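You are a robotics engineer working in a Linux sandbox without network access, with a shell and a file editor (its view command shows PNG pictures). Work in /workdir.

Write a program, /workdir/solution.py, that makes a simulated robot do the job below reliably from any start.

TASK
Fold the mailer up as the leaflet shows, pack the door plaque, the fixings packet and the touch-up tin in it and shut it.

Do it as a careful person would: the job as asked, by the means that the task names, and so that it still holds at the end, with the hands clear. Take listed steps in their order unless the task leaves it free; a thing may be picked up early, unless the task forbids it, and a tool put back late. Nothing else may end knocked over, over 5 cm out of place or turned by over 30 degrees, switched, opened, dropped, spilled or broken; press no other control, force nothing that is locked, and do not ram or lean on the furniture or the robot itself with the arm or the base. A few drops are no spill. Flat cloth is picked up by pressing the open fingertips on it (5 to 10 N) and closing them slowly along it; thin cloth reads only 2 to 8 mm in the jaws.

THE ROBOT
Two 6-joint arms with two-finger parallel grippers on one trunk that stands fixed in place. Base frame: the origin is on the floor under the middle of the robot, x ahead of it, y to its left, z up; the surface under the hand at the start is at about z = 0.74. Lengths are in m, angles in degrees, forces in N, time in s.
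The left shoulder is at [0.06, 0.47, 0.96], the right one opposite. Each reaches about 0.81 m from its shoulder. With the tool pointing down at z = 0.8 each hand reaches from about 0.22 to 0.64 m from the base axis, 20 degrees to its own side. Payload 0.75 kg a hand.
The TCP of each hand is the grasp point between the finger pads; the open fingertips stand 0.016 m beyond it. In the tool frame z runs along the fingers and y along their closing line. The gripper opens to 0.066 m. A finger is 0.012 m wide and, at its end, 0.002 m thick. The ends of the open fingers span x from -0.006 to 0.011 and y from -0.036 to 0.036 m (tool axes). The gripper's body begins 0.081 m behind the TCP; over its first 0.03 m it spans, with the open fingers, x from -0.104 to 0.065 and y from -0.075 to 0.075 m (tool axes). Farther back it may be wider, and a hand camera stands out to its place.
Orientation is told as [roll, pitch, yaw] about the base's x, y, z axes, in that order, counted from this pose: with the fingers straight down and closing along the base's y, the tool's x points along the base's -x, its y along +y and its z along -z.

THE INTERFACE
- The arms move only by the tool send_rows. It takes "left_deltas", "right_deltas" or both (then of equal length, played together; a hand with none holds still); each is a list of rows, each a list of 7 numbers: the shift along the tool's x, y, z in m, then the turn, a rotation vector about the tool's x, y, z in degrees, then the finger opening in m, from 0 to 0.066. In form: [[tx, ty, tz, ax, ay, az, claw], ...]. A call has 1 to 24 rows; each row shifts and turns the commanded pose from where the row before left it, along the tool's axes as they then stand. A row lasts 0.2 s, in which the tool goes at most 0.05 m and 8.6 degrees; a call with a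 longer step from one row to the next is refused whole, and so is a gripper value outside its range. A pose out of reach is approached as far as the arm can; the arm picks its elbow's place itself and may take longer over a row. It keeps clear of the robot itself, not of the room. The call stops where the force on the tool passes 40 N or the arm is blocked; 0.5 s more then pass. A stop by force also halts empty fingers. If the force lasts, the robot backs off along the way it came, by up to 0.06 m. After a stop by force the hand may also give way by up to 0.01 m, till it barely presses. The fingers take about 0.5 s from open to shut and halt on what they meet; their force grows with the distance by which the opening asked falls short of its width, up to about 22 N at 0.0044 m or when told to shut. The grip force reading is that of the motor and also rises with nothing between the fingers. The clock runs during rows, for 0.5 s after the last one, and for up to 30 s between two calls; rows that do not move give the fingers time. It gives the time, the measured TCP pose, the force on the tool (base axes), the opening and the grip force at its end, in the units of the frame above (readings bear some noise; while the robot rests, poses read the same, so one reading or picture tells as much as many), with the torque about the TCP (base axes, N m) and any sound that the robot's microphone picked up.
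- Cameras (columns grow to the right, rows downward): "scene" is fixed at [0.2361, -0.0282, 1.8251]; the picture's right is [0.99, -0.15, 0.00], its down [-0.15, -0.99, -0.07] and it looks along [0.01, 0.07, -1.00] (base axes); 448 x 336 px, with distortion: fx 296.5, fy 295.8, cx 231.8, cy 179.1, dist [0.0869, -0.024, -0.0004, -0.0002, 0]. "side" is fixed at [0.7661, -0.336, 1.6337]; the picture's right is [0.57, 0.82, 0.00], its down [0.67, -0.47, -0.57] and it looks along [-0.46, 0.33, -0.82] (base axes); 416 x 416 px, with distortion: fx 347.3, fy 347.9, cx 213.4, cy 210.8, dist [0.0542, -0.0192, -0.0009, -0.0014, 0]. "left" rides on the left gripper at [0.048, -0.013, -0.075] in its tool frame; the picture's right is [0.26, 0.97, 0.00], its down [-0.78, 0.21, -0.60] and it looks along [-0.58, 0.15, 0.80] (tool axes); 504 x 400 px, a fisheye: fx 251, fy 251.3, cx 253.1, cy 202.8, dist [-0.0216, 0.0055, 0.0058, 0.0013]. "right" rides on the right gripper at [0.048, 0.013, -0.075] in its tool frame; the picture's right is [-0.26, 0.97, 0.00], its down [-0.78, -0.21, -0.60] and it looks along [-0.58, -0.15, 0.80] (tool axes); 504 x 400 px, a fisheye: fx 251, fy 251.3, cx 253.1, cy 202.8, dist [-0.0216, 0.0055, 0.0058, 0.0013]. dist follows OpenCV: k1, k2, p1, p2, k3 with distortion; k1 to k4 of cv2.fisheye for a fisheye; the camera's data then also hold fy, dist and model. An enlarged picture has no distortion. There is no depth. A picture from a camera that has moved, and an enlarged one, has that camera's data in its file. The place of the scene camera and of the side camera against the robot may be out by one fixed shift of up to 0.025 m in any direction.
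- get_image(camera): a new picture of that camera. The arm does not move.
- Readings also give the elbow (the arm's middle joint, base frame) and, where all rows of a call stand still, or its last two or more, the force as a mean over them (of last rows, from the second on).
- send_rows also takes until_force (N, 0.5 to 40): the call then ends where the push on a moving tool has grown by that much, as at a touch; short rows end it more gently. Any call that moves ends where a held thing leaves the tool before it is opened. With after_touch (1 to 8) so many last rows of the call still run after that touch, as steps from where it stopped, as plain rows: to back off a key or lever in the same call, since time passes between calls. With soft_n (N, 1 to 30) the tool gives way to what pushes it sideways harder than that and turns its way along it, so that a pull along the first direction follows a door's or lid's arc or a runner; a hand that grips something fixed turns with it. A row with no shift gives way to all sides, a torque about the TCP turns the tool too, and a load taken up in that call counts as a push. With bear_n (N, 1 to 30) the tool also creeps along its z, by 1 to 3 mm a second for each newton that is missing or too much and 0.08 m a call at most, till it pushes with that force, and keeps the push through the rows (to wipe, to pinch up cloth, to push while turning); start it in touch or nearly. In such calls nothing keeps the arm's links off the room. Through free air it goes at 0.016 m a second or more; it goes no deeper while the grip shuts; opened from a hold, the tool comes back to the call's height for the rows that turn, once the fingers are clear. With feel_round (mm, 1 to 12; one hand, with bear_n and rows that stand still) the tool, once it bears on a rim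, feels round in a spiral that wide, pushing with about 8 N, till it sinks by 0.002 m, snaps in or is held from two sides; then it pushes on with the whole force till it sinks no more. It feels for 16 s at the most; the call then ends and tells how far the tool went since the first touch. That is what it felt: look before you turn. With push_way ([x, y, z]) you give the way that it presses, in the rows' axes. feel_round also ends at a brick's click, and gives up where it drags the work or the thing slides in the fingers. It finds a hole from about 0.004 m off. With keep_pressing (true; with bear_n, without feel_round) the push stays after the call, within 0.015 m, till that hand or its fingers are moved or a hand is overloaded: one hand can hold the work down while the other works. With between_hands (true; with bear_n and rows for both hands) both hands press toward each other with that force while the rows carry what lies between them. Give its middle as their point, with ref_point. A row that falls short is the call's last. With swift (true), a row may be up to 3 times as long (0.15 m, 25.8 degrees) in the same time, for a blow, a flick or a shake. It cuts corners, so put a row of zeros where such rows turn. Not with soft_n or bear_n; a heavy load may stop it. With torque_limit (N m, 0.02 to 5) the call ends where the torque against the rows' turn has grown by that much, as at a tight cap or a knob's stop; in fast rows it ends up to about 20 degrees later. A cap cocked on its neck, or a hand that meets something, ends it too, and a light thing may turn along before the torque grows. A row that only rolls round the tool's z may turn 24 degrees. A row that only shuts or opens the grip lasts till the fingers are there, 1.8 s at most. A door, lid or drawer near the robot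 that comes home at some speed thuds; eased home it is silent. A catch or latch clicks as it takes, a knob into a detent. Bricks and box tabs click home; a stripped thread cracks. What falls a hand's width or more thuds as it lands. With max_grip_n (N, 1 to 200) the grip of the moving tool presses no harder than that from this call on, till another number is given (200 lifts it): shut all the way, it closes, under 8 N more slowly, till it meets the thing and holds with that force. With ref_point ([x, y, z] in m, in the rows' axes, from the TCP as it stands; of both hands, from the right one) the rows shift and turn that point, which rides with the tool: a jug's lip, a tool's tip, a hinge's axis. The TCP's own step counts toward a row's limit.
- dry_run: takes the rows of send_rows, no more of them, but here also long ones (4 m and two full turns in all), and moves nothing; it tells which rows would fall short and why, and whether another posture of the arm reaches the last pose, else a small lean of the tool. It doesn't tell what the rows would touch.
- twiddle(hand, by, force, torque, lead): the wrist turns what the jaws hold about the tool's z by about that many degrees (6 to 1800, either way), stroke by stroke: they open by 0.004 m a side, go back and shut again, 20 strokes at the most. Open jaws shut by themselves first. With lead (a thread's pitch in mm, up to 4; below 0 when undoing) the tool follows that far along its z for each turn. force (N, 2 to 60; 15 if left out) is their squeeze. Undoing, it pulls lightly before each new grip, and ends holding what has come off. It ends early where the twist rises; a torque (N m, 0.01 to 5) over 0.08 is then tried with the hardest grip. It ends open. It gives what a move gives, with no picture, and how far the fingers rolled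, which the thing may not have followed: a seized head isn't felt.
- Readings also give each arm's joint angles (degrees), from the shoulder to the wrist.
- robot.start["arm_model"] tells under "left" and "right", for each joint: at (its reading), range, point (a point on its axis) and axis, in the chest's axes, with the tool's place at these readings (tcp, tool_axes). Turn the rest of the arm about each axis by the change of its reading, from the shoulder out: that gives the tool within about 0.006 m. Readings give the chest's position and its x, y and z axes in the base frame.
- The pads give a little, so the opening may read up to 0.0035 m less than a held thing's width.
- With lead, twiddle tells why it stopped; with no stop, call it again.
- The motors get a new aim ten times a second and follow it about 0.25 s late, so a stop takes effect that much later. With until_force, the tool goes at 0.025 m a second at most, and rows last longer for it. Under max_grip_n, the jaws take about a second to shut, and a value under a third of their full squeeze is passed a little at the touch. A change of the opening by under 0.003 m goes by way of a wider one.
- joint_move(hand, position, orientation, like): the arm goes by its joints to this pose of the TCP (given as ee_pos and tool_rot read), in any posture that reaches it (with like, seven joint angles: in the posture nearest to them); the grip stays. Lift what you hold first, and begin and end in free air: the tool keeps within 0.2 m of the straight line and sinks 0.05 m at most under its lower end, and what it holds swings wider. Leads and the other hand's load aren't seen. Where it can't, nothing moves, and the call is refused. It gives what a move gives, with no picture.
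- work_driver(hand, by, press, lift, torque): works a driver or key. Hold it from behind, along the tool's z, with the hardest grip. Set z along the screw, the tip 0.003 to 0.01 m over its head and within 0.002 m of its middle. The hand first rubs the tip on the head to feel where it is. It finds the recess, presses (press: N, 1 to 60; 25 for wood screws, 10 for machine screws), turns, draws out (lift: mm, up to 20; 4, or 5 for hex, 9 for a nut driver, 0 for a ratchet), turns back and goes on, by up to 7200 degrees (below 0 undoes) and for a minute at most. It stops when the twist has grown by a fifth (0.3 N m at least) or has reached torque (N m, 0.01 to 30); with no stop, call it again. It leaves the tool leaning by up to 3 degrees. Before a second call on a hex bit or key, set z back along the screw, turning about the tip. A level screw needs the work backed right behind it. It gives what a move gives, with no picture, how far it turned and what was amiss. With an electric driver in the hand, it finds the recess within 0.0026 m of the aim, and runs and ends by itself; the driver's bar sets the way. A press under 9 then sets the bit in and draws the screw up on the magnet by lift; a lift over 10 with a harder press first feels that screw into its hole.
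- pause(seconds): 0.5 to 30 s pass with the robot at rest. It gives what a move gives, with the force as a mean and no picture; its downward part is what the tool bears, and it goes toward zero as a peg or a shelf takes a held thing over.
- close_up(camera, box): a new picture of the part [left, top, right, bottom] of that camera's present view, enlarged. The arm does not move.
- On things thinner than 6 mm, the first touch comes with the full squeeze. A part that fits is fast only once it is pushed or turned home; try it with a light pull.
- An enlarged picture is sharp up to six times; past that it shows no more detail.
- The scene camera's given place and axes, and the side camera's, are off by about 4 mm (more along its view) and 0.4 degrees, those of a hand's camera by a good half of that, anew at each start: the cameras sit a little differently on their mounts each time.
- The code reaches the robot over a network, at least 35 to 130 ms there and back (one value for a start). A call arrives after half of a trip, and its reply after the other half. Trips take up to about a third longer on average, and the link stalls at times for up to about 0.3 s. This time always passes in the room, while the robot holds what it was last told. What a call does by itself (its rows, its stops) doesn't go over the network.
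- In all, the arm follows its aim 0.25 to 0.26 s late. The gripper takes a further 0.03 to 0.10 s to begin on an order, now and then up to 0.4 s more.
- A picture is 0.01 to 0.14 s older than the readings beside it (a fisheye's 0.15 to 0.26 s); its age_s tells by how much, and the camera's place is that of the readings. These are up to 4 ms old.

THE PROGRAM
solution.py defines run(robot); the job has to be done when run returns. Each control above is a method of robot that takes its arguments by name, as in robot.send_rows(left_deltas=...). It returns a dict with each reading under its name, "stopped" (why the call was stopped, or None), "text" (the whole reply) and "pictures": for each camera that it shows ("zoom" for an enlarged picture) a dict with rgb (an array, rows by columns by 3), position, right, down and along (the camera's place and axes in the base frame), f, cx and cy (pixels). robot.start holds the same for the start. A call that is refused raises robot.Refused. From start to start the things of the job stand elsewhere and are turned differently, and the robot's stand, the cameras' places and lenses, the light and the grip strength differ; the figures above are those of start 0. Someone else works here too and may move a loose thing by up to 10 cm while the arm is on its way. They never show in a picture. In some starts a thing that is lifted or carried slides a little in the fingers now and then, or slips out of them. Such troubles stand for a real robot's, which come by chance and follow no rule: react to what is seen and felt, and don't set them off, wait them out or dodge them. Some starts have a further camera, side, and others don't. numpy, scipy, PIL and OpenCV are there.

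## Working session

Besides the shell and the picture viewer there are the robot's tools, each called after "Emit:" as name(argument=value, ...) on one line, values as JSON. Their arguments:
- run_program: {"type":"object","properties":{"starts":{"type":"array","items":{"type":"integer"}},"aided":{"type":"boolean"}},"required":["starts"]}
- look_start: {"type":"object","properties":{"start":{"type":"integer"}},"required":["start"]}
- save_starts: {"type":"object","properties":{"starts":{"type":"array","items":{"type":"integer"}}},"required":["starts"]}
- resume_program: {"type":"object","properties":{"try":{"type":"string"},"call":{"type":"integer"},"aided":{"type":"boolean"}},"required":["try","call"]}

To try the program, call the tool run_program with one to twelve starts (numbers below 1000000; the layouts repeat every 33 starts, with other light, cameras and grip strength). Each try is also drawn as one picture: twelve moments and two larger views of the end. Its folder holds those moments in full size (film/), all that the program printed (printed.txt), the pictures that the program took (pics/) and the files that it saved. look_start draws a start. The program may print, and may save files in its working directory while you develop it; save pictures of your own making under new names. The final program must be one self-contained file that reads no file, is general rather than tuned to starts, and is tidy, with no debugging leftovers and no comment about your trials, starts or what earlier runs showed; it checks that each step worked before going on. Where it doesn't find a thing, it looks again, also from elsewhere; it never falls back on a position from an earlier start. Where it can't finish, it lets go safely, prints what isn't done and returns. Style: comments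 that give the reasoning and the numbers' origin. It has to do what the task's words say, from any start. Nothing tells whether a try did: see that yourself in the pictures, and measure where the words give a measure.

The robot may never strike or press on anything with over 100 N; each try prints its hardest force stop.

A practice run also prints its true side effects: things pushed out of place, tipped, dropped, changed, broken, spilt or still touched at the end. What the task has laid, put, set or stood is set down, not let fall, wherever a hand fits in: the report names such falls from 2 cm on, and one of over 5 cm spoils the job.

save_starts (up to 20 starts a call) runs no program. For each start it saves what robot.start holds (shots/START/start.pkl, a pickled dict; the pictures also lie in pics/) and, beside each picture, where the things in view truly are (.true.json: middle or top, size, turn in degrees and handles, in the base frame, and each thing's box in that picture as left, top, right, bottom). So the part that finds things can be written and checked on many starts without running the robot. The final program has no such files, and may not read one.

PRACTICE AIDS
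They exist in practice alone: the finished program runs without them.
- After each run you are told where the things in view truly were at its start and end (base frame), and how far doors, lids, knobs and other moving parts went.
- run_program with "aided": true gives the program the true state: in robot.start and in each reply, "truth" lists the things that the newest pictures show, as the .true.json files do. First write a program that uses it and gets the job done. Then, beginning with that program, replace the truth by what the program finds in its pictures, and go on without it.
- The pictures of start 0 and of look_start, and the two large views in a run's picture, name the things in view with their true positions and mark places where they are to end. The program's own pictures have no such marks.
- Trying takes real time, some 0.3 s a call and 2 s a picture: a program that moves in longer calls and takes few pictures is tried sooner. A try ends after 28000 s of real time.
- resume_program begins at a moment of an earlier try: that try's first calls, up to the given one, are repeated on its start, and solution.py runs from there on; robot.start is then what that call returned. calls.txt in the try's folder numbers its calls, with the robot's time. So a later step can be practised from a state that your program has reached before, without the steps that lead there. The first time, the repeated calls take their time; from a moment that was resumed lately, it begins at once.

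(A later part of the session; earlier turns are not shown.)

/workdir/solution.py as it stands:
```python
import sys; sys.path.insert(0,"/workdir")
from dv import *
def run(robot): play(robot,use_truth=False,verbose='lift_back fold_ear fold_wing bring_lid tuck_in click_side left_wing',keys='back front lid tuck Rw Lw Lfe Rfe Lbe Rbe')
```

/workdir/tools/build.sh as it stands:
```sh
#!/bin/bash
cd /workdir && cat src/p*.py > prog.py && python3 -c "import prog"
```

```bash
cd /workdir; for s in 9 31 22; do echo "--- $s"; sed -n '/== pack_items/,$p' runs/110_start$s/log.txt | sed -E 's/ (Rw|Lw|Lfe|Rfe|Lbe|Rbe|back|front)=[-0-9.]+//g; s/ R\[[^]]*\] e\[[^]]*\] g[0-9.]+ F\[[^]]*\]//; s/ +/ /g' | cut -c1-170 | head -32; done
```

```text
--- 9
== pack_items 370
#55 shut_lid:1721 591s moved[0,0,0] err[-0.1 0.7 -0. ] Lt=88(-13) Li=92(+8) sh0.66/132@-15,46
 bring_lid_forward:1680 594s L[-37.2 76.7 240.1] e[-2,3,-2] g65.9 F[-11,-11,-2] tuck=45.2 lid=-14.3 [374,-3]-85.0
 bring_lid_forward:1681 596s L[ 2.3 76.2 171.1] e[2,3,-1] g65.9 F[-14,-12,0] tuck=45.2 lid=-14.3 [374,-3]-85.0
 bring_lid_forward:1682 601s L[ -0.3 -63.6 132. ] e[0,-2,0] g66.0 F[4,1,7] tuck=59 lid=59.1 [371,-4]-84.0
 bring_lid_forward:1682 602s L[ -0.4 -63.7 131.7] e[0,-2,0] g66.0 F[3,0,7] tuck=58.9 lid=59.4 [371,-4]-84.0
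 bring_lid_forward:1683 606s L[-169.6 -26.3 226.9] e[0,-3,3] g65.9 F[8,11,0] tuck=56.9 [372,-4]-84.0
 bring_lid_forward:1685 608s L[-209.1 -2.6 142.3] e[1,-2,2] g65.9 F[3,2,4] [372,-4]-84.0
#56 bring_lid_forward:1685 608s moved[1,-3,1] err[-0.5 1.1 -0. ] Lt=88(-13) Li=92(+8) sh0.31/44@29,48 sh0.31/39@29,46 sh0.29/27@23,45
== bring_lid_forward 383
 tuck_in:1695 614s L[ 24.7 -6.6 201.8] e[1,1,-1] g19.9 F[-14,-7,0] tuck=56.9 lid=31.5 [372,-4]-84.0
 tuck_in:1696 615s L[ 22.3 -13. 181.6] e[-1,-1,-7] g19.9 F[3,4,6] tuck=56.9 lid=31.5 [372,-4]-84.0
 tuck_in:1697 616s L[ 25.6 -11. 199.2] e[2,1,11] g19.9 F[-1,-1,-9] tuck=56.9 lid=31.5 [372,-4]-84.0
 tuck_in:1697 617s L[ 21.4 -11.4 185.1] e[-2,1,-3] g19.9 F[3,2,6] tuck=56.9 lid=31.5 [372,-4]-84.0
 tuck_in:1697 618s L[ 23.6 -10.2 197.8] e[0,2,9] g19.9 F[-2,0,-8] tuck=56.9 lid=31.5 [372,-4]-84.0
 tuck_in:1699 620s L[ 19.3 -16.5 137.4] e[-4,3,-9] g65.9 F[3,1,7] tuck=80.8 lid=42.9 [375,-2]-84.0
 tuck_in:1704 621s L[ 17.5 -16.2 117.9] e[-6,6,-7] g65.9 F[5,1,7] tuck=93.3 lid=49.8 [376,-1]-85.0
 tuck_in:1704 622s L[ 25.6 -18. 111.2] e[2,1,2] g65.9 F[2,-1,7] tuck=97.7 lid=52.5 [376,-3]-84.0
 tuck_in:1704 624s L[ 25.4 -20.9 98. ] e[1,0,2] g65.9 F[5,0,6] tuck=98.2 lid=59.8 [376,-3]-84.0
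 tuck_in:1704 625s L[ 24.7 -22.6 87.5] e[1,1,1] g65.9 F[3,0,6] tuck=98.3 lid=65.4 [376,-3]-84.0
 tuck_in:1712 627s L[ 23.1 -19.5 72.9] e[-1,1,-7] g65.9 F[-6,-4,6] tuck=88.5 lid=85.1 [377,-2]-84.0
 tuck_in:1713 629s L[ 19.7 -22.2 74.3] e[-4,9,-1] g65.7 F[-16,-7,19] lid=99.1 tuck=79.5 [374,-1]-84.0
 tuck_in:1715 632s L[ 19.8 -22.1 74.3] e[-4,9,-1] g65.6 F[-12,-5,20] lid=99.1 tuck=79.5 [374,-1]-84.0
 tuck_in:1716 637s L[-126.3 -31.9 198.3] e[0,0,5] g65.9 F[11,10,-2] lid=99.1 [373,-1]-84.0
 tuck_in:1718 640s L[-210.3 -0. 144.1] e[0,0,4] g65.9 F[4,11,-7] [373,-1]-84.0
#57 tuck_in:1718 640s moved[-2,0,0] err[ 0.1 1.5 -0. ] Lt=88(-12) Li=92(+8) sh0.55/90@101,82 sh0.40/22@30,56 sh0.40/19@29,54
== shut_lid 401
== stand_back 402
wall 1229 {'send_rows': 869, 'close_up': 59, 'get_image': 229, 'pause': 27}
--- 31
== pack_items 349
#51 shut_lid:1721 573s moved[1,0,0] err[ 0.4 -0.8 0. ] Lt=86(-11) Ro=90(-4)(+10) Li=93(+7) sh0.49/77@-23,55
 bring_lid_forward:1680 577s L[-34.9 87.2 226.2] e[0,0,-9] g65.8 F[-11,-13,-1] tuck=55.4 lid=-24.1 [368,-8]-90.0
 bring_lid_forward:1681 578s L[ 2.2 85.2 156.3] e[2,-2,-9] g65.8 F[-13,-14,0] tuck=55.4 lid=-24.1 [368,-8]-90.0
 bring_lid_forward:1682 584s L[ -0.5 -63.1 131.8] e[-1,-1,0] g65.9 F[2,2,9] tuck=56.2 lid=67.6 t26 [307,-10]-87.0
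 bring_lid_forward:1682 585s L[ -0.6 -63.2 131.5] e[-1,-1,-1] g65.9 F[2,1,9] tuck=56.1 lid=67.9 t26 [307,-10]-87.0
 bring_lid_forward:1683 588s L[-172.4 -24.2 223.7] e[-3,-1,0] g65.8 F[8,12,-2] tuck=44 lid=29.8 [300,-9]-87.0
 bring_lid_forward:1685 590s L[-211. -2.3 137.8] e[-1,-2,-2] g65.8 F[1,2,5] [300,-9]-87.0
#52 bring_lid_forward:1685 590s moved[1,-67,3] err[ 0.1 0.3 -0.1] Lt=86(-11)(+11) Li=93(+7) sh0.43/82@29,48 sh0.37/4@22,51 sh0.33/-23@15,46
== bring_lid_forward 362
 tuck_in:1695 596s L[ 23.1 -1.9 197.7] e[0,4,-6] g20.0 F[-13,-6,0] tuck=44 lid=29.8 [300,-9]-87.0
 tuck_in:1696 596s L[ 21.4 -12.8 178.6] e[-2,-1,-11] g20.0 F[3,2,6] tuck=46.9 lid=32.7 [300,-9]-87.0
 tuck_in:1697 597s L[ 26.4 -7.6 198.9] e[3,4,9] g20.0 F[6,4,-5] tuck=47.1 lid=32.9 [300,-9]-87.0
 tuck_in:1697 598s L[ 19.6 -10.3 182.4] e[-4,1,-7] g20.0 F[2,2,4] tuck=47.1 lid=32.9 [300,-9]-87.0
 tuck_in:1697 599s L[ 25. -10.3 196.7] e[1,1,7] g20.0 F[1,1,-8] tuck=47.1 lid=32.9 [300,-9]-87.0
 tuck_in:1699 601s L[ 15.4 -15.1 135.7] e[-8,4,-10] g65.8 F[0,-1,6] tuck=77.3 lid=47.6 [302,-8]-88.0
 tuck_in:1704 602s L[ 15.1 -16. 116.3] e[-8,6,-8] g65.8 F[4,-1,7] tuck=90.7 lid=55.4 [303,-8]-88.0
 tuck_in:1704 604s L[ 23.2 -16.4 110.3] e[-1,3,1] g65.8 F[1,-1,7] tuck=96.5 lid=57.8 [304,-10]-87.0
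 tuck_in:1704 605s L[ 25.6 -20.8 98.9] e[1,0,3] g65.8 F[2,1,5] tuck=95.9 lid=63.6 [304,-10]-87.0
 tuck_in:1704 606s L[ 25.5 -22.5 86.9] e[1,1,1] g65.8 F[2,0,6] tuck=98.2 lid=66.8 [304,-10]-87.0
 tuck_in:1712 608s L[ 20.8 -19. 70.5] e[-3,2,-10] g65.8 F[-11,-4,6] lid=87.9 tuck=87.4 [304,-10]-87.0
 tuck_in:1713 610s L[ 20.5 -20.3 74.2] e[-4,11,-1] g65.6 F[-20,-6,23] lid=99.3 tuck=79.2 [302,-11]-87.0
 tuck_in:1715 614s L[ 20.7 -20.2 74.3] e[-3,11,-1] g65.3 F[-16,-3,22] lid=99.3 tuck=79.2 [302,-11]-87.0
 tuck_in:1716 618s L[-127.8 -32.7 197.6] e[-2,-1,4] g66.1 F[12,8,-2] lid=99.3 [301,-11]-87.0
 tuck_in:1718 621s L[-209.8 4.5 147.1] e[0,4,7] g66.1 F[2,5,2] [301,-11]-87.0
#53 tuck_in:1718 621s moved[2,1,0] err[ 0.5 -0.1 0.1] Lt=86(-10)(+11) Li=93(+7) sh0.30/51@106,82 sh0.35/-0@54,56 sh0.35/-11@53,52
== shut_lid 380
== stand_back 381
wall 1242 {'send_rows': 909, 'close_up': 58, 'get_image': 203, 'pause': 31}
--- 22
== pack_items 347
#51 shut_lid:1721 577s moved[1,-1,0] err[-0.5 -0.9 0.1](-6) sh0.48/99@-23,56
 bring_lid_forward:1680 581s L[-37.5 87.5 225.8] e[-2,1,-10] g65.8 F[-10,-13,-1] tuck=56.4 lid=-23.3 [372,-2]-90.0
 bring_lid_forward:1681 582s L[ 0.9 85.4 157.9] e[1,-1,-8] g65.8 F[-12,-13,2] tuck=56.4 lid=-23.3 [372,-2]-90.0
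 bring_lid_forward:1682 587s L[ -0.7 -60.7 130.1] e[-1,1,-2] g65.8 F[-1,0,4] tuck=61.4 lid=12.9 [286,-8]-84.0
 bring_lid_forward:1682 588s L[ -0.8 -60.8 129.9] e[-1,1,-2] g65.8 F[-3,1,5] tuck=61.5 lid=12.9 [286,-8]-84.0
 bring_lid_forward:1683 592s L[-171. -25.4 231.3] e[-1,-2,7] g65.8 F[7,11,-1] tuck=53 lid=-2.7 [284,-8]-83.0
 bring_lid_forward:1685 594s L[-208.5 -2.6 141.6] e[1,-3,1] g65.8 F[2,2,5] [284,-8]-83.0
#52 bring_lid_forward:1685 594s moved[7,-87,7] err[-1.5 1.1 0. ](-6) sh0.43/44@0,52 sh0.42/44@-1,52 sh0.43/41@-1,52
== bring_lid_forward 360
 bring_lid_forward:1680 598s L[-36.4 41.7 248.2] e[-1,-2,-3] g65.8 F[-11,-6,-1] tuck=53 lid=-2.7 [284,-8]-83.0
 bring_lid_forward:1681 600s L[ -1.6 40.6 178.9] e[-2,-3,-2] g65.8 F[-12,-6,2] tuck=53 lid=-2.7 [284,-8]-83.0
 bring_lid_forward:1682 605s L[ -1.8 -61.4 126.9] e[-2,0,-5] g65.8 F[0,2,4] tuck=60.8 lid=3.1 [284,-8]-83.0
 bring_lid_forward:1682 606s L[ -2. -61.5 126.6] e[-2,0,-5] g65.8 F[0,3,5] tuck=60.8 lid=3.1 [284,-8]-83.0
 bring_lid_forward:1683 610s L[-173.1 -24.9 227.1] e[-3,-2,3] g65.8 F[11,6,-1] tuck=60.4 [284,-8]-83.0
 bring_lid_forward:1685 612s L[-209.1 -0.4 141.7] e[1,0,2] g65.8 F[3,0,7] [284,-8]-83.0
#53 bring_lid_forward:1685 612s moved[2,-1,0] err[-1.3 -0. 0.1](-6) sh0.39/58@4,61 sh0.40/61@3,61 sh0.28/15@3,49
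== bring_lid_forward 369
 bring_lid_forward:1680 618s L[-38.1 37.2 247.2] e[-3,0,-4] g65.8 F[-11,-6,-1] tuck=60.4 lid=2.7 [284,-8]-83.0
 bring_lid_forward:1681 619s L[ -1.6 36.3 175.1] e[-2,-1,-6] g65.8 F[-11,-6,1] tuck=60.4 lid=2.7 [284,-8]-83.0
 bring_lid_forward:1682 624s L[ -1.8 -60.4 129.7] e[-2,1,-2] g65.8 F[0,3,4] tuck=60.8 lid=2.9 [284,-8]-83.0
 bring_lid_forward:1682 625s L[ -1.9 -60.5 129.4] e[-2,1,-3] g65.8 F[0,1,4] tuck=60.8 lid=2.9 [284,-8]-83.0
 bring_lid_forward:1683 629s L[-170.7 -24.2 227.7] e[-1,-1,4] g65.8 F[11,5,-1] tuck=60.4 [284,-8]-83.0
 bring_lid_forward:1685 632s L[-208.7 -1.5 142.1] e[1,-1,2] g65.8 F[3,0,6] [284,-8]-83.0
#54 bring_lid_forward:1685 632s moved[1,0,0] err[-1.1 -0.6 0. ](-6) sh0.37/51@4,61 sh0.38/46@4,61 sh0.38/52@3,61
== bring_lid_forward 378
 bring_lid_forward:1680 637s L[-36.8 38.8 249.2] e[-2,1,-2] g65.8 F[-11,-6,-2] tuck=60.4 lid=2.4 [284,-8]-83.0
 bring_lid_forward:1681 638s L[ -1.4 36.5 179.6] e[-1,-2,-2] g65.8 F[-11,-6,3] tuck=60.4 lid=2.4 [284,-8]-83.0
 bring_lid_forward:1682 643s L[ -2.6 -61.9 127.6] e[-3,0,-4] g65.8 F[0,1,4] tuck=60.8 lid=2.9 [284,-8]-83.0
 bring_lid_forward:1682 644s L[ -2.9 -62. 127.3] e[-3,0,-5] g65.8 F[-1,2,4] tuck=60.8 lid=2.9 [284,-8]-83.0
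 bring_lid_forward:1683 648s L[-169.6 -25.9 228.9] e[0,-3,5] g65.8 F[10,4,-1] tuck=60.8 [284,-8]-83.0
 bring_lid_forward:1685 650s L[-210.2 -0.7 142.3] e[0,-1,2] g65.8 F[4,0,7] [284,-8]-83.0
```

```bash
cd /workdir; for s in 9 31 22 50 41 30; do echo "--- $s"; sed -n '/== right_side/,/== pack_items/p' runs/110_start$s/log.txt | grep "^#\|>>" | grep -v "plaque\|packet\|up tin" | sed -E 's/ (Li|Lt|Ri|Rt|Lo|Ro|Lfe|Rfe|Lbe|Rbe)=[-0-9.]+\([-+0-9]+\)//g; s/ +/ /g; s/:[0-9]+//' | cut -c1-130; done
```

```text
--- 9
#37 slide 383s moved[0,-4,-3] err[0.1 0.3 0.1] sh0.64/83
#38 crease_tuck 404s moved[0,0,0] err[0.6 1.5 0.3] Rw=-3(+1) lid=-24(-2) tuck=57(+2) sh0.61/127@-26,58
#39 fold_wing 431s moved[1,-11,-5] err[-0.1 0.9 0.3] TILT1 Rw=20(+1) lid=-9(-5) sh0.57/106@-13,49
#40 fold_wing 443s moved[0,0,1] err[-0.2 0.6 0. ] TILT1 Rw=92(+0) lid=-13(-1) sh0.57/123@-15,46
#41 slide 448s moved[-1,2,2] err[ 0.3 0.6 -0.2] TILT1 sh0.43/74
#42 follow_mailer 460s moved[-2,2,1] err[-0.3 1.7 0.1] sh0.75/86
#43 left_wing 465s moved[-2,2,0] err[ 0.3 -0. 0.2] sh0.52/56
#44 fold_wing 488s moved[1,0,0] err[0.2 0.2 0.2] Lw=92(-2) sh0.67/110@-13,46
#45 left_wing 494s moved[2,2,1] err[-0. 0.5 -0.1] sh0.65/170
#47 follow_mailer 511s moved[0,0,0] err[-0. 4. 0.1] sh0.60/78
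#48 pack 524s moved[0,-2,0] err[-0.4 0.1 -0.2] sh0.64/122
#50 follow_mailer 538s moved[0,0,0] err[-0.1 0.4 0.1] sh0.74/122
#51 pack 551s moved[0,0,0] err[-0.1 -0.2 0. ] sh0.61/115
#53 follow_mailer 572s moved[0,0,0] err[-0.1 0.3 0. ] sh0.64/100
#54 pack 585s moved[5,-2,2] err[-0.2 0.1 -0.1] sh0.64/109
--- 31
#31 slide 341s moved[1,-2,-1] err[-0.1 -0.2 0. ] sh0.46/49
#32 crease_tuck 363s moved[0,1,1] err[0.9 0. 0.5] Rw=-2(+2) lid=-21(-1) tuck=56(+3) sh0.54/128@-22,59
#33 fold_wing 388s moved[-2,-1,-1] err[0.8 0.2 0.4] TILT1 Rw=92(+3) lid=-22(-1) sh0.48/65@-24,56
#34 slide 393s moved[-1,0,-1] err[ 0.8 -0.1 -0.1] sh0.51/88
#35 follow_mailer 406s moved[0,5,-1] err[ 0.4 0.7 -0. ] sh0.47/54
#36 left_wing 410s moved[-1,6,-1] err[ 0.8 -0.6 0. ] sh0.56/72
#37 fold_wing 435s moved[0,0,0] err[ 0.9 -0.5 0. ] Lw=97(-1) sh0.52/52@-22,55
#38 left_wing 441s moved[0,1,0] err[ 0.6 -1.2 -0. ] sh0.46/66
#40 follow_mailer 462s moved[-1,1,0] err[-0.3 -0.5 -0.1] sh0.52/83
#41 pack 475s moved[-1,0,0] err[ 0.6 -1.1 -0.2] sh0.38/50
#43 follow_mailer 491s moved[-1,1,0] err[-0.6 -0.6 -0.2] sh0.50/72
#44 pack 505s moved[-1,1,0] err[ 0.6 -0.6 -0.1] sh0.42/89
 >> pack 523.2 ['stopped in row 24 (right hand): the held thing left the tool; the commanded pose is now the measured one']
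#46 follow_mailer 526s moved[-1,1,0] err[ 0.2 0.7 -0.1] sh0.56/70
#49 follow_mailer 554s moved[-1,1,0] err[0.4 3.1 0.1] sh0.49/51
#50 pack 568s moved[5,-2,2] err[-1.3 0.3 -0.1] sh0.46/66
--- 22
#34 slide 375s moved[2,-3,0] err[-0.8 -0.5 -0.3] sh0.55/61
#35 crease_tuck 396s moved[1,2,1] err[-0.6 -0.3 0.1] Rw=-2(+0) lid=-21(-0) tuck=61(+2) sh0.53/120@-21,62
#36 fold_wing 423s moved[1,-2,-1] err[-0.7 0.6 0.4] Rw=96(-1) lid=-22(-0) sh0.58/93@-22,62
#37 slide 428s moved[0,-2,-1] err[-0.5 -0. 0.3] sh0.56/89
#38 follow_mailer 440s moved[2,2,-1] err[-0.4 -0.9 0.3] sh0.53/57
#39 left_wing 445s moved[2,2,-1] err[-0.5 -0.7 0.5] sh0.53/54
#40 fold_wing 470s moved[1,0,0] err[-0.7 0.1 0.1] Lw=97(-1) sh0.39/22@-23,61
#41 left_wing 475s moved[1,1,0] err[-0.9 6.5 0. ] sh0.47/93
#43 follow_mailer 493s moved[1,-7,0] err[-0.7 6.5 0.2] sh0.47/59
#44 pack 508s moved[2,-6,0] err[-1.4 8. 0. ] sh0.46/60
#46 follow_mailer 523s moved[1,-8,0] err[-0.8 7.6 0.1] sh0.42/39
#47 pack 536s moved[1,-8,0] err[-0.5 1.8 0.1] sh0.51/102
#49 follow_mailer 557s moved[0,-2,0] err[-0.5 2.2 0.1] sh0.48/61
#50 pack 571s moved[0,-2,0] err[-0.6 0.5 0.1] sh0.52/66
--- 50
#41 slide 408s moved[2,-4,-2] err[-0.2 4.2 -0.2] sh0.70/72
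#42 crease_tuck 432s moved[1,-6,0] err[-0.6 0.5 -0.2] lid=-21(-1) tuck=45(-2) sh0.59/118@-22,43
#43 fold_wing 459s moved[0,-2,0] err[-0.5 0.7 0.1] Rw=95(+0) lid=-23(+0) sh0.60/89@-22,44
#44 slide 464s moved[0,1,1] err[-0.2 -0. -0.1] sh0.57/128
#45 follow_mailer 477s moved[0,3,0] err[-0.1 -0.4 0. ] sh0.54/58
#46 left_wing 482s moved[0,3,0] err[ 0.2 -0.2 -0.1] sh0.60/56
#47 fold_wing 508s moved[0,0,0] err[ 0. -0.9 -0.1] Lw=97(+0) sh0.59/38@-22,45
#48 left_wing 514s moved[0,1,0] err[ 0.6 -0.5 0.1] sh0.56/98
#50 follow_mailer 533s moved[-1,0,0] err[-0.3 6.1 -0.5] sh0.61/103
#51 follow_mailer 533s moved[0,-6,0] err[ 1. -0.8 -0.1] sh0.47/68
#52 pack 548s moved[-1,1,0] err[ 0.7 0.1 -0.1] sh0.53/107
#54 follow_mailer 564s moved[-1,0,0] err[-0.7 6.3 -0.6] sh0.65/114
#55 follow_mailer 564s moved[1,-6,1] err[ 0.6 0.6 -0.1] sh0.58/92
#56 pack 579s moved[-1,-1,0] err[ 0.7 -0.2 0. ] sh0.54/101
#58 follow_mailer 601s moved[-1,0,0] err[ 0.5 5.9 -0.1] sh0.56/77
#59 follow_mailer 601s moved[0,-6,0] err[ 0.9 1. -0.1] sh0.60/86
#60 pack 616s moved[0,-1,0] err[ 0.5 0.7 -0.2] sh0.58/99
--- 41
#31 slide 357s moved[5,-3,-2] err[-1.1 0.1 0. ] sh0.60/43
#32 crease_tuck 380s moved[1,0,0] err[-0.4 0.4 -0.3] Rw=7(-2) lid=-18(-1) tuck=48(-0) sh0.69/148@-19,48
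#33 fold_wing 407s moved[0,-2,0] err[-0.5 -0.1 -0.3] TILT1 Rw=96(+2) lid=-19(+0) sh0.63/118@-18,49
#34 slide 412s moved[-3,2,1] err[ 0.7 -1.3 0.1] sh0.60/126
#35 follow_mailer 425s moved[-2,4,0] err[-0.6 1. -0.1] sh0.64/97
#36 left_wing 430s moved[-2,4,0] err[ 0.5 -0.3 -0.2] sh0.67/101
#37 fold_wing 455s moved[0,0,0] err[-0.1 -0.5 -0.1] Lw=94(+0) sh0.60/66@-18,48
#38 left_wing 461s moved[1,0,0] err[-0.5 -1.1 -0.2] sh0.60/93
#40 follow_mailer 481s moved[1,1,0] err[-0.9 1.4 -0.2] sh0.68/124
#41 pack 496s moved[0,-1,1] err[-0.7 0.7 -0.1] sh0.53/33
#43 follow_mailer 511s moved[1,-1,0] err[-0.6 0.7 -0. ] sh0.74/121
#44 pack 525s moved[1,-1,0] err[ 0.7 -1.4 0.1] sh0.54/120
#46 follow_mailer 548s moved[-1,1,0] err[-0.2 0.4 -0. ] sh0.77/143
#47 pack 561s moved[1,1,0] err[-1. 0.4 -0.2] sh0.56/96
--- 30
#38 slide 390s moved[1,-4,-2] err[-0.9 2. 0.2] sh0.72/105
#39 crease_tuck 412s moved[0,-2,0] err[ 0. 2.6 -0. ] Rw=8(-2) lid=-23(-2) tuck=49(-4) sh0.68/142@-25,45
#40 fold_wing 438s moved[-1,-3,0] err[-0.5 2.2 0.2] TILT1 Rw=94(+2) lid=-25(-1) sh0.62/133@-26,46
#41 slide 443s moved[2,-5,-1] err[-0.6 2.3 0.1] TILT1 sh0.68/145
#42 follow_mailer 455s moved[-1,0,-1] err[0.6 1.3 0.6] sh0.60/85
#43 left_wing 460s moved[-2,1,-1] err[0.5 0.3 0.3] sh0.59/96
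#44 fold_wing 484s moved[0,0,0] err[-0.2 0.2 0.1] Lw=94(-1) sh0.64/94@-24,46
#45 left_wing 490s moved[1,0,0] err[0.5 1.4 0.4] sh0.58/93
 >> pick 506.9 ['stopped in row 4 (left hand): the force on the tool passed its limit at 42 N (the readings are from after the ']
```

```bash
cd /workdir; ls; wc -l src/*; cat tools/go.sh; cat dv.py
```

```text
__pycache__
cache
chk.py
core.py
dev.py
dry.py
dry2.py
dv.py
har.py
lib0.py
old_stages.py
pics
prog.py
runs
shots
solution.py
src
stages.py
start0
tools
view
vis.py
vis2.py
  376 src/p1_base.py
  377 src/p2_sight.py
   77 src/p3_items.py
  257 src/p4_poses.py
  680 src/p5_job.py
 1767 total
#!/bin/bash
# usage: go.sh "python kwargs for play"
cd /workdir; tools/build.sh || exit 1
printf 'import sys; sys.path.insert(0,"/workdir")\nfrom dv import *\ndef run(robot): play(robot,%s)\n' "$1" > solution.py; python3 -c "import solution"
"""development wrapper: logs estimates against the truth, saves pictures and checkpoints"""
import sys,os,glob,pickle,time,traceback,inspect; sys.path.insert(0,'/workdir')
import prog
from prog import *
np.set_printoptions(precision=1,suppress=True,linewidth=220)
NAME={'front wall':'front','back wall':'back','lid':'lid','tuck flap':'tuck'}
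for h in HANDS:
    for a,b in(('outer wall','outer'),('wall top','top'),('inner wall','inner'),('back ear','back ear'),('front ear','front ear'),('lid wing','wing')): NAME[f'{h} {a}']=f'{h} {b}'
def short(k): return k if ' ' not in k else k[0].upper()+''.join(w[0] for w in k.split()[1:])
LOC=pickle.load(open('/workdir/cache/loc.pkl','rb'))
OLD={'front':'front','back':'back','lid':'lid','tuck':'tuck'}
for h,n in(('left','L'),('right','R')):
    for a,b in(('outer','outer'),('top','top'),('inner','inner'),('back ear','earB'),('front ear','earF'),('wing','wing')): OLD[f'{h} {a}']=b+n
def tang(T): return {NAME[n[7:]]:t['now'] for n,t in T.items() if 'now' in t}
def tplace(T,last):
    now=tang(T); F=folded(dict(last,**now)); A,W=[],[]
    if 'mailer' in T: A.append([0,0]); W.append(T['mailer']['centre'][:2])
    for n,t in T.items():
        if 'now' not in t: continue
        k=NAME[n[7:]]; j=k; ok=True
        while PANELS[j].parent: ok&=j in now; j=PANELS[j].parent
        if ok:
            for p,w in zip(LOC[OLD[k]],(t['centre'],t['pivot'])): A.append((F[k][0]@p+F[k][1])[:2]); W.append(w[:2])
    if not A or (len(A)<=3 and 'mailer' not in T): return None
    A=np.array(A)/1000; W=np.array(W); a,w=A-A.mean(0),W-W.mean(0)
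    yaw=np.arctan2(np.sum(a[:,0]*w[:,1]-a[:,1]*w[:,0]),np.sum(a*w)) if len(A)>3 else np.radians(T['mailer']['yaw'])
    return Place(*(W.mean(0)-rot([0,0,yaw])[:2,:2]@A.mean(0)),yaw)
class Spy:
    def __init__(s,robot,n=0): s.__dict__.update(r=robot,n=n,start=robot.start,Refused=robot.Refused,T={},reply=None,wall={},now=0)
    def __getattr__(s,k):
        f=getattr(s.r,k)
        def g(**a):
            s.n+=1; t=time.time(); r=s.reply=f(**a); s.wall[k]=s.wall.get(k,0)+time.time()-t
            s.now=r.get('time',s.now)
            if k in('get_image','close_up'): s.T.update({t['name']:t for t in r.get('truth',[])})
            x=[l[:110] for l in r['text'].split('\n') if l.startswith(('stopped','heard')) or 'out of reach' in l]
            if x: print('   >>',where(),s.now,x)
            s.live={t['name']:t for t in r.get('truth',[])}
            return r
        return g
def where():
    f=[x for x in inspect.stack(0) if x.filename.endswith('prog.py') and x.function not in('move','travel','send','go_on','<lambda>','<listcomp>','look','view','picture','look_widely','look_at_lid','settle','pause','bent_to','expect')]
    return f'{f[0].function}:{f[0].lineno}' if f else ''
def pack_cam(c): return dict(c,rgb=cv2.imencode('.png',c['rgb'])[1])
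def unpack_cam(c): return dict(c,rgb=cv2.imdecode(c['rgb'],1))
VERBOSE={}
_take=Body.take
def take(b,reply):
    _take(b,reply); j=VERBOSE.get('job'); w=where()
    if j and any(w.startswith(k) for k in VERBOSE['in']):
        o=f'    {w} {reply["time"]:.0f}s'
        for h,a in b.arm.items():
            if h[0].upper() in VERBOSE['hands']:
                p,g=j.place.own(a.pose),j.place.own(a.goal); f=VERBOSE['finger']
                tip=p.p+p.R@(1000*TIP+[0,f*p.grip*500,0])
                o+=f' {h[0].upper()}{np.round(tip,1)} e{ints(p.p-g.p)} g{p.grip*1000:.1f} F{ints(np.array(reply[h+"_wrist_force"])@j.place.R)}'
        now=tang(b.robot.live); m=b.robot.live.get('mailer',{})
        print(o,' '.join(f'{short(k)}={v:g}' for k,v in now.items() if short(k) in VERBOSE['keys']),f't{m["tilt"]}' if m.get('tilt') else '',(ints(np.array(m['centre'][:2])*1000)+str(m['yaw'])) if m else '')
    return reply
Body.take=take
FITS=[]
_track=prog.track
def track_(*a,**k):
    f=_track(*a,**k); FITS.append(f'sh{f.share:.2f}/{f.score:.0f}'+(f'@{f.angles["lid"]:.0f},{f.angles.get("tuck",0):.0f}' if 'lid' in a[3] else '')); return f
prog.track=track_
class Dev(Job):
    def look_at_lid(s,*g):
        s.robot.T.clear(); prior=(s.place,dict(s.angle),dict(lid=0,tuck=0),g); Job.look_at_lid(s,*g); s.record('lid',prior,3)
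    def bring_lid_forward(s): Job.bring_lid_forward(s); save(s,'bring_lid_forward')
    use_truth=False; count=0; gauge=None; last={}; keep=True
    def picture(s,name,around=None):
        c=Job.picture(s,name,around); s.pics=getattr(s,'pics',[])[-3:]+[(name,pack_cam(c))]; return c
    def truth(s):
        T=s.robot.T; s.last=dict(s.last,**tang(T)); p=tplace(T,s.last)
        if p is None: return None
        if s.gauge is None: return p
        a,b=s.gauge; return Place(*b.point(a.local(p.origin))[:2],p.yaw+b.yaw-a.yaw)
    def record(s,kind,prior,n):
        s.count+=1; p=s.truth(); now=tang(s.robot.T); o=f'#{s.count} {where()} {s.robot.now:.0f}s'
        if p:
            o+=f' moved{ints(np.r_[prior[0].local(p.origin)[:2],np.degrees(p.yaw-prior[0].yaw)])} err{np.r_[p.local(s.place.origin)[:2],np.degrees(s.place.yaw-p.yaw)]}'
            t=s.robot.T.get('mailer',{}).get('tilt'); o+=f' TILT{t}' if t else ''
            ch=prior[2] or {}
            o+=' '+' '.join(f'{short(k)}={v:.0f}({s.angle.get(k,0)-v:+.0f})' for k,v in now.items() if k in ch or abs(s.angle.get(k,0)-v)>5 or abs(v-prior[1].get(k,0))>5)
            if s.keep: pickle.dump(dict(kind=kind,where=where(),prior=prior,pics=s.pics[-n:],place=p,angles=dict(s.last),now=now,tilt=t,white=getattr(s,'white',None),arms={h:(a.q,a.opening,a.pose) for h,a in s.arm.items()}),open(f'look{s.count:03d}.pkl','wb'))
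            if s.use_truth and s.gauge:
                s.place=p; s.angle=dict(s.angle,**{k:v for k,v in now.items() if k in s.angle})
        else:
            o+=f' at{ints(s.place.xyr*[1000,1000,57.3])} '+' '.join(f'{short(k)}={s.angle[k]:.0f}' for k in prior[2] or {})
            if s.keep: pickle.dump(dict(kind=kind,where=where(),prior=prior,pics=s.pics[-n:],place=s.place,angles=dict(s.angle),now={},tilt=0,white=getattr(s,'white',None)),open(f'look{s.count:03d}.pkl','wb'))
        print(o,' '.join(FITS)); FITS.clear()
    def look(s,changed=None,**k):
        s.robot.T.clear(); prior=(s.place,dict(s.angle),changed,k); Job.look(s,changed,**k); s.record('look',prior,len(k.get('cameras','abc')))
    def look_widely(s,*a):
        s.robot.T.clear(); prior=(s.place,dict(s.angle),None,a); r=Job.look_widely(s,*a); s.record('wide',prior,1); return r
    def calibrate(s):
        ok=Job.calibrate(s); s.gauge=None; p=s.truth()
        if ok:
            print('gauge',p and (s.place.xyr-p.xyr)*[1000,1000,57.3],'scene',s.fixed['scene'][1]*np.repeat([57.3,1000],3))
            for h,a in s.arm.items(): print(' ',h,np.degrees(a.errors[:6]),a.errors[6:9]*1e3)
            s.gauge=p and (p,s.place)
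        return ok
    def spot_item(s,item,views,*a,**k):
        r=Job.spot_item(s,item,views,*a,**k); t=s.robot.T.get(item.name); e=''; s.count+=1; p=None
        if t and s.gauge:
            g,b=s.gauge; p=Place(*b.point(g.local(np.array(t['centre'])))[:2],np.radians(t['yaw'])+b.yaw-g.yaw)
            if r[0]: e=(r[0].xyr-p.xyr)*[1000,1000,57.3]; e[2]=(e[2]+90)%180-90 if item.length>46 else 0
        if s.keep: pickle.dump(dict(kind='item',item=item,args=a,pics=s.pics[-1:],place=s.place,angles=dict(s.angle),truth=p,white=getattr(s,'white',None)),open(f'item{s.count:03d}.pkl','wb'))
        print(f'#{s.count}',item.name[-6:],s.pics[-1][0],r[0] and ints(r[0].xyr*[1000,1000,57.3]),f'{r[1]:.2f}',e); return r
def ints(v): return str(np.round(v).astype(int).tolist()).replace(' ','')
def save(j,name):
    spy=j.robot; j.robot=j.body.robot=None; pickle.dump((j,spy.n,spy.start),open(f'ck_{name}.pkl','wb')); j.robot=j.body.robot=spy; print(f'== {name} {spy.n}')
def whites(resume):
    if not resume: return {}
    d=[pickle.load(open(f,'rb')) for f in sorted(glob.glob('/workdir/runs/%s*/look*.pkl'%resume))]; d=[x for x in d if x['kind']=='look'][0]
    return {n:View(unpack_cam(c),d['place'],d['angles'],(0,0)).white for n,c in d['pics'] if n in HANDS}
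def play(robot,first=None,last=None,resume=None,use_truth=False,verbose='',hands='LR',finger=0,keys='',patch=None):
    names=' '.join(n for _,n in STEPS).split(); out=sys.stdout; sys.stdout=open('log.txt','w',1); end='ok'
    if resume:
        j,n,start=pickle.load(open(glob.glob('/workdir/runs/%s*/ck_%s.pkl'%(resume if isinstance(resume,str) else '%03d_'%resume,first))[0],'rb')); j.robot=j.body.robot=Spy(robot,n); j.robot.start=start; names=names[names.index(first.replace('bring_lid_forward','pack_items'))+1:]
    else: j=Dev(Spy(robot))
    j.white=getattr(j,'white',None) or whites(resume); j.carrying=getattr(j,'carrying',None); j.body.just_moved=True
    j.use_truth=use_truth; t=time.time(); VERBOSE.update({'job':j,'in':verbose.split(),'hands':hands,'finger':finger,'keys':keys.split()})
    if patch: sys.stdout=out; return patch(j)
    try:
        for n in names:
            getattr(j,n)(); save(j,n)
            if n==last: break
    except Exception as e:
        end=f'FAILED in {n}: {e!r}'; print('FAILED',repr(e)); print(''.join(traceback.format_tb(e.__traceback__)[1:5]))
        for c in('scene',)+HANDS: j.picture(c,j.surroundings(.08))
    print('wall',round(time.time()-t),{k:round(v) for k,v in j.robot.wall.items()})

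    sys.stdout=out; print(end)
```

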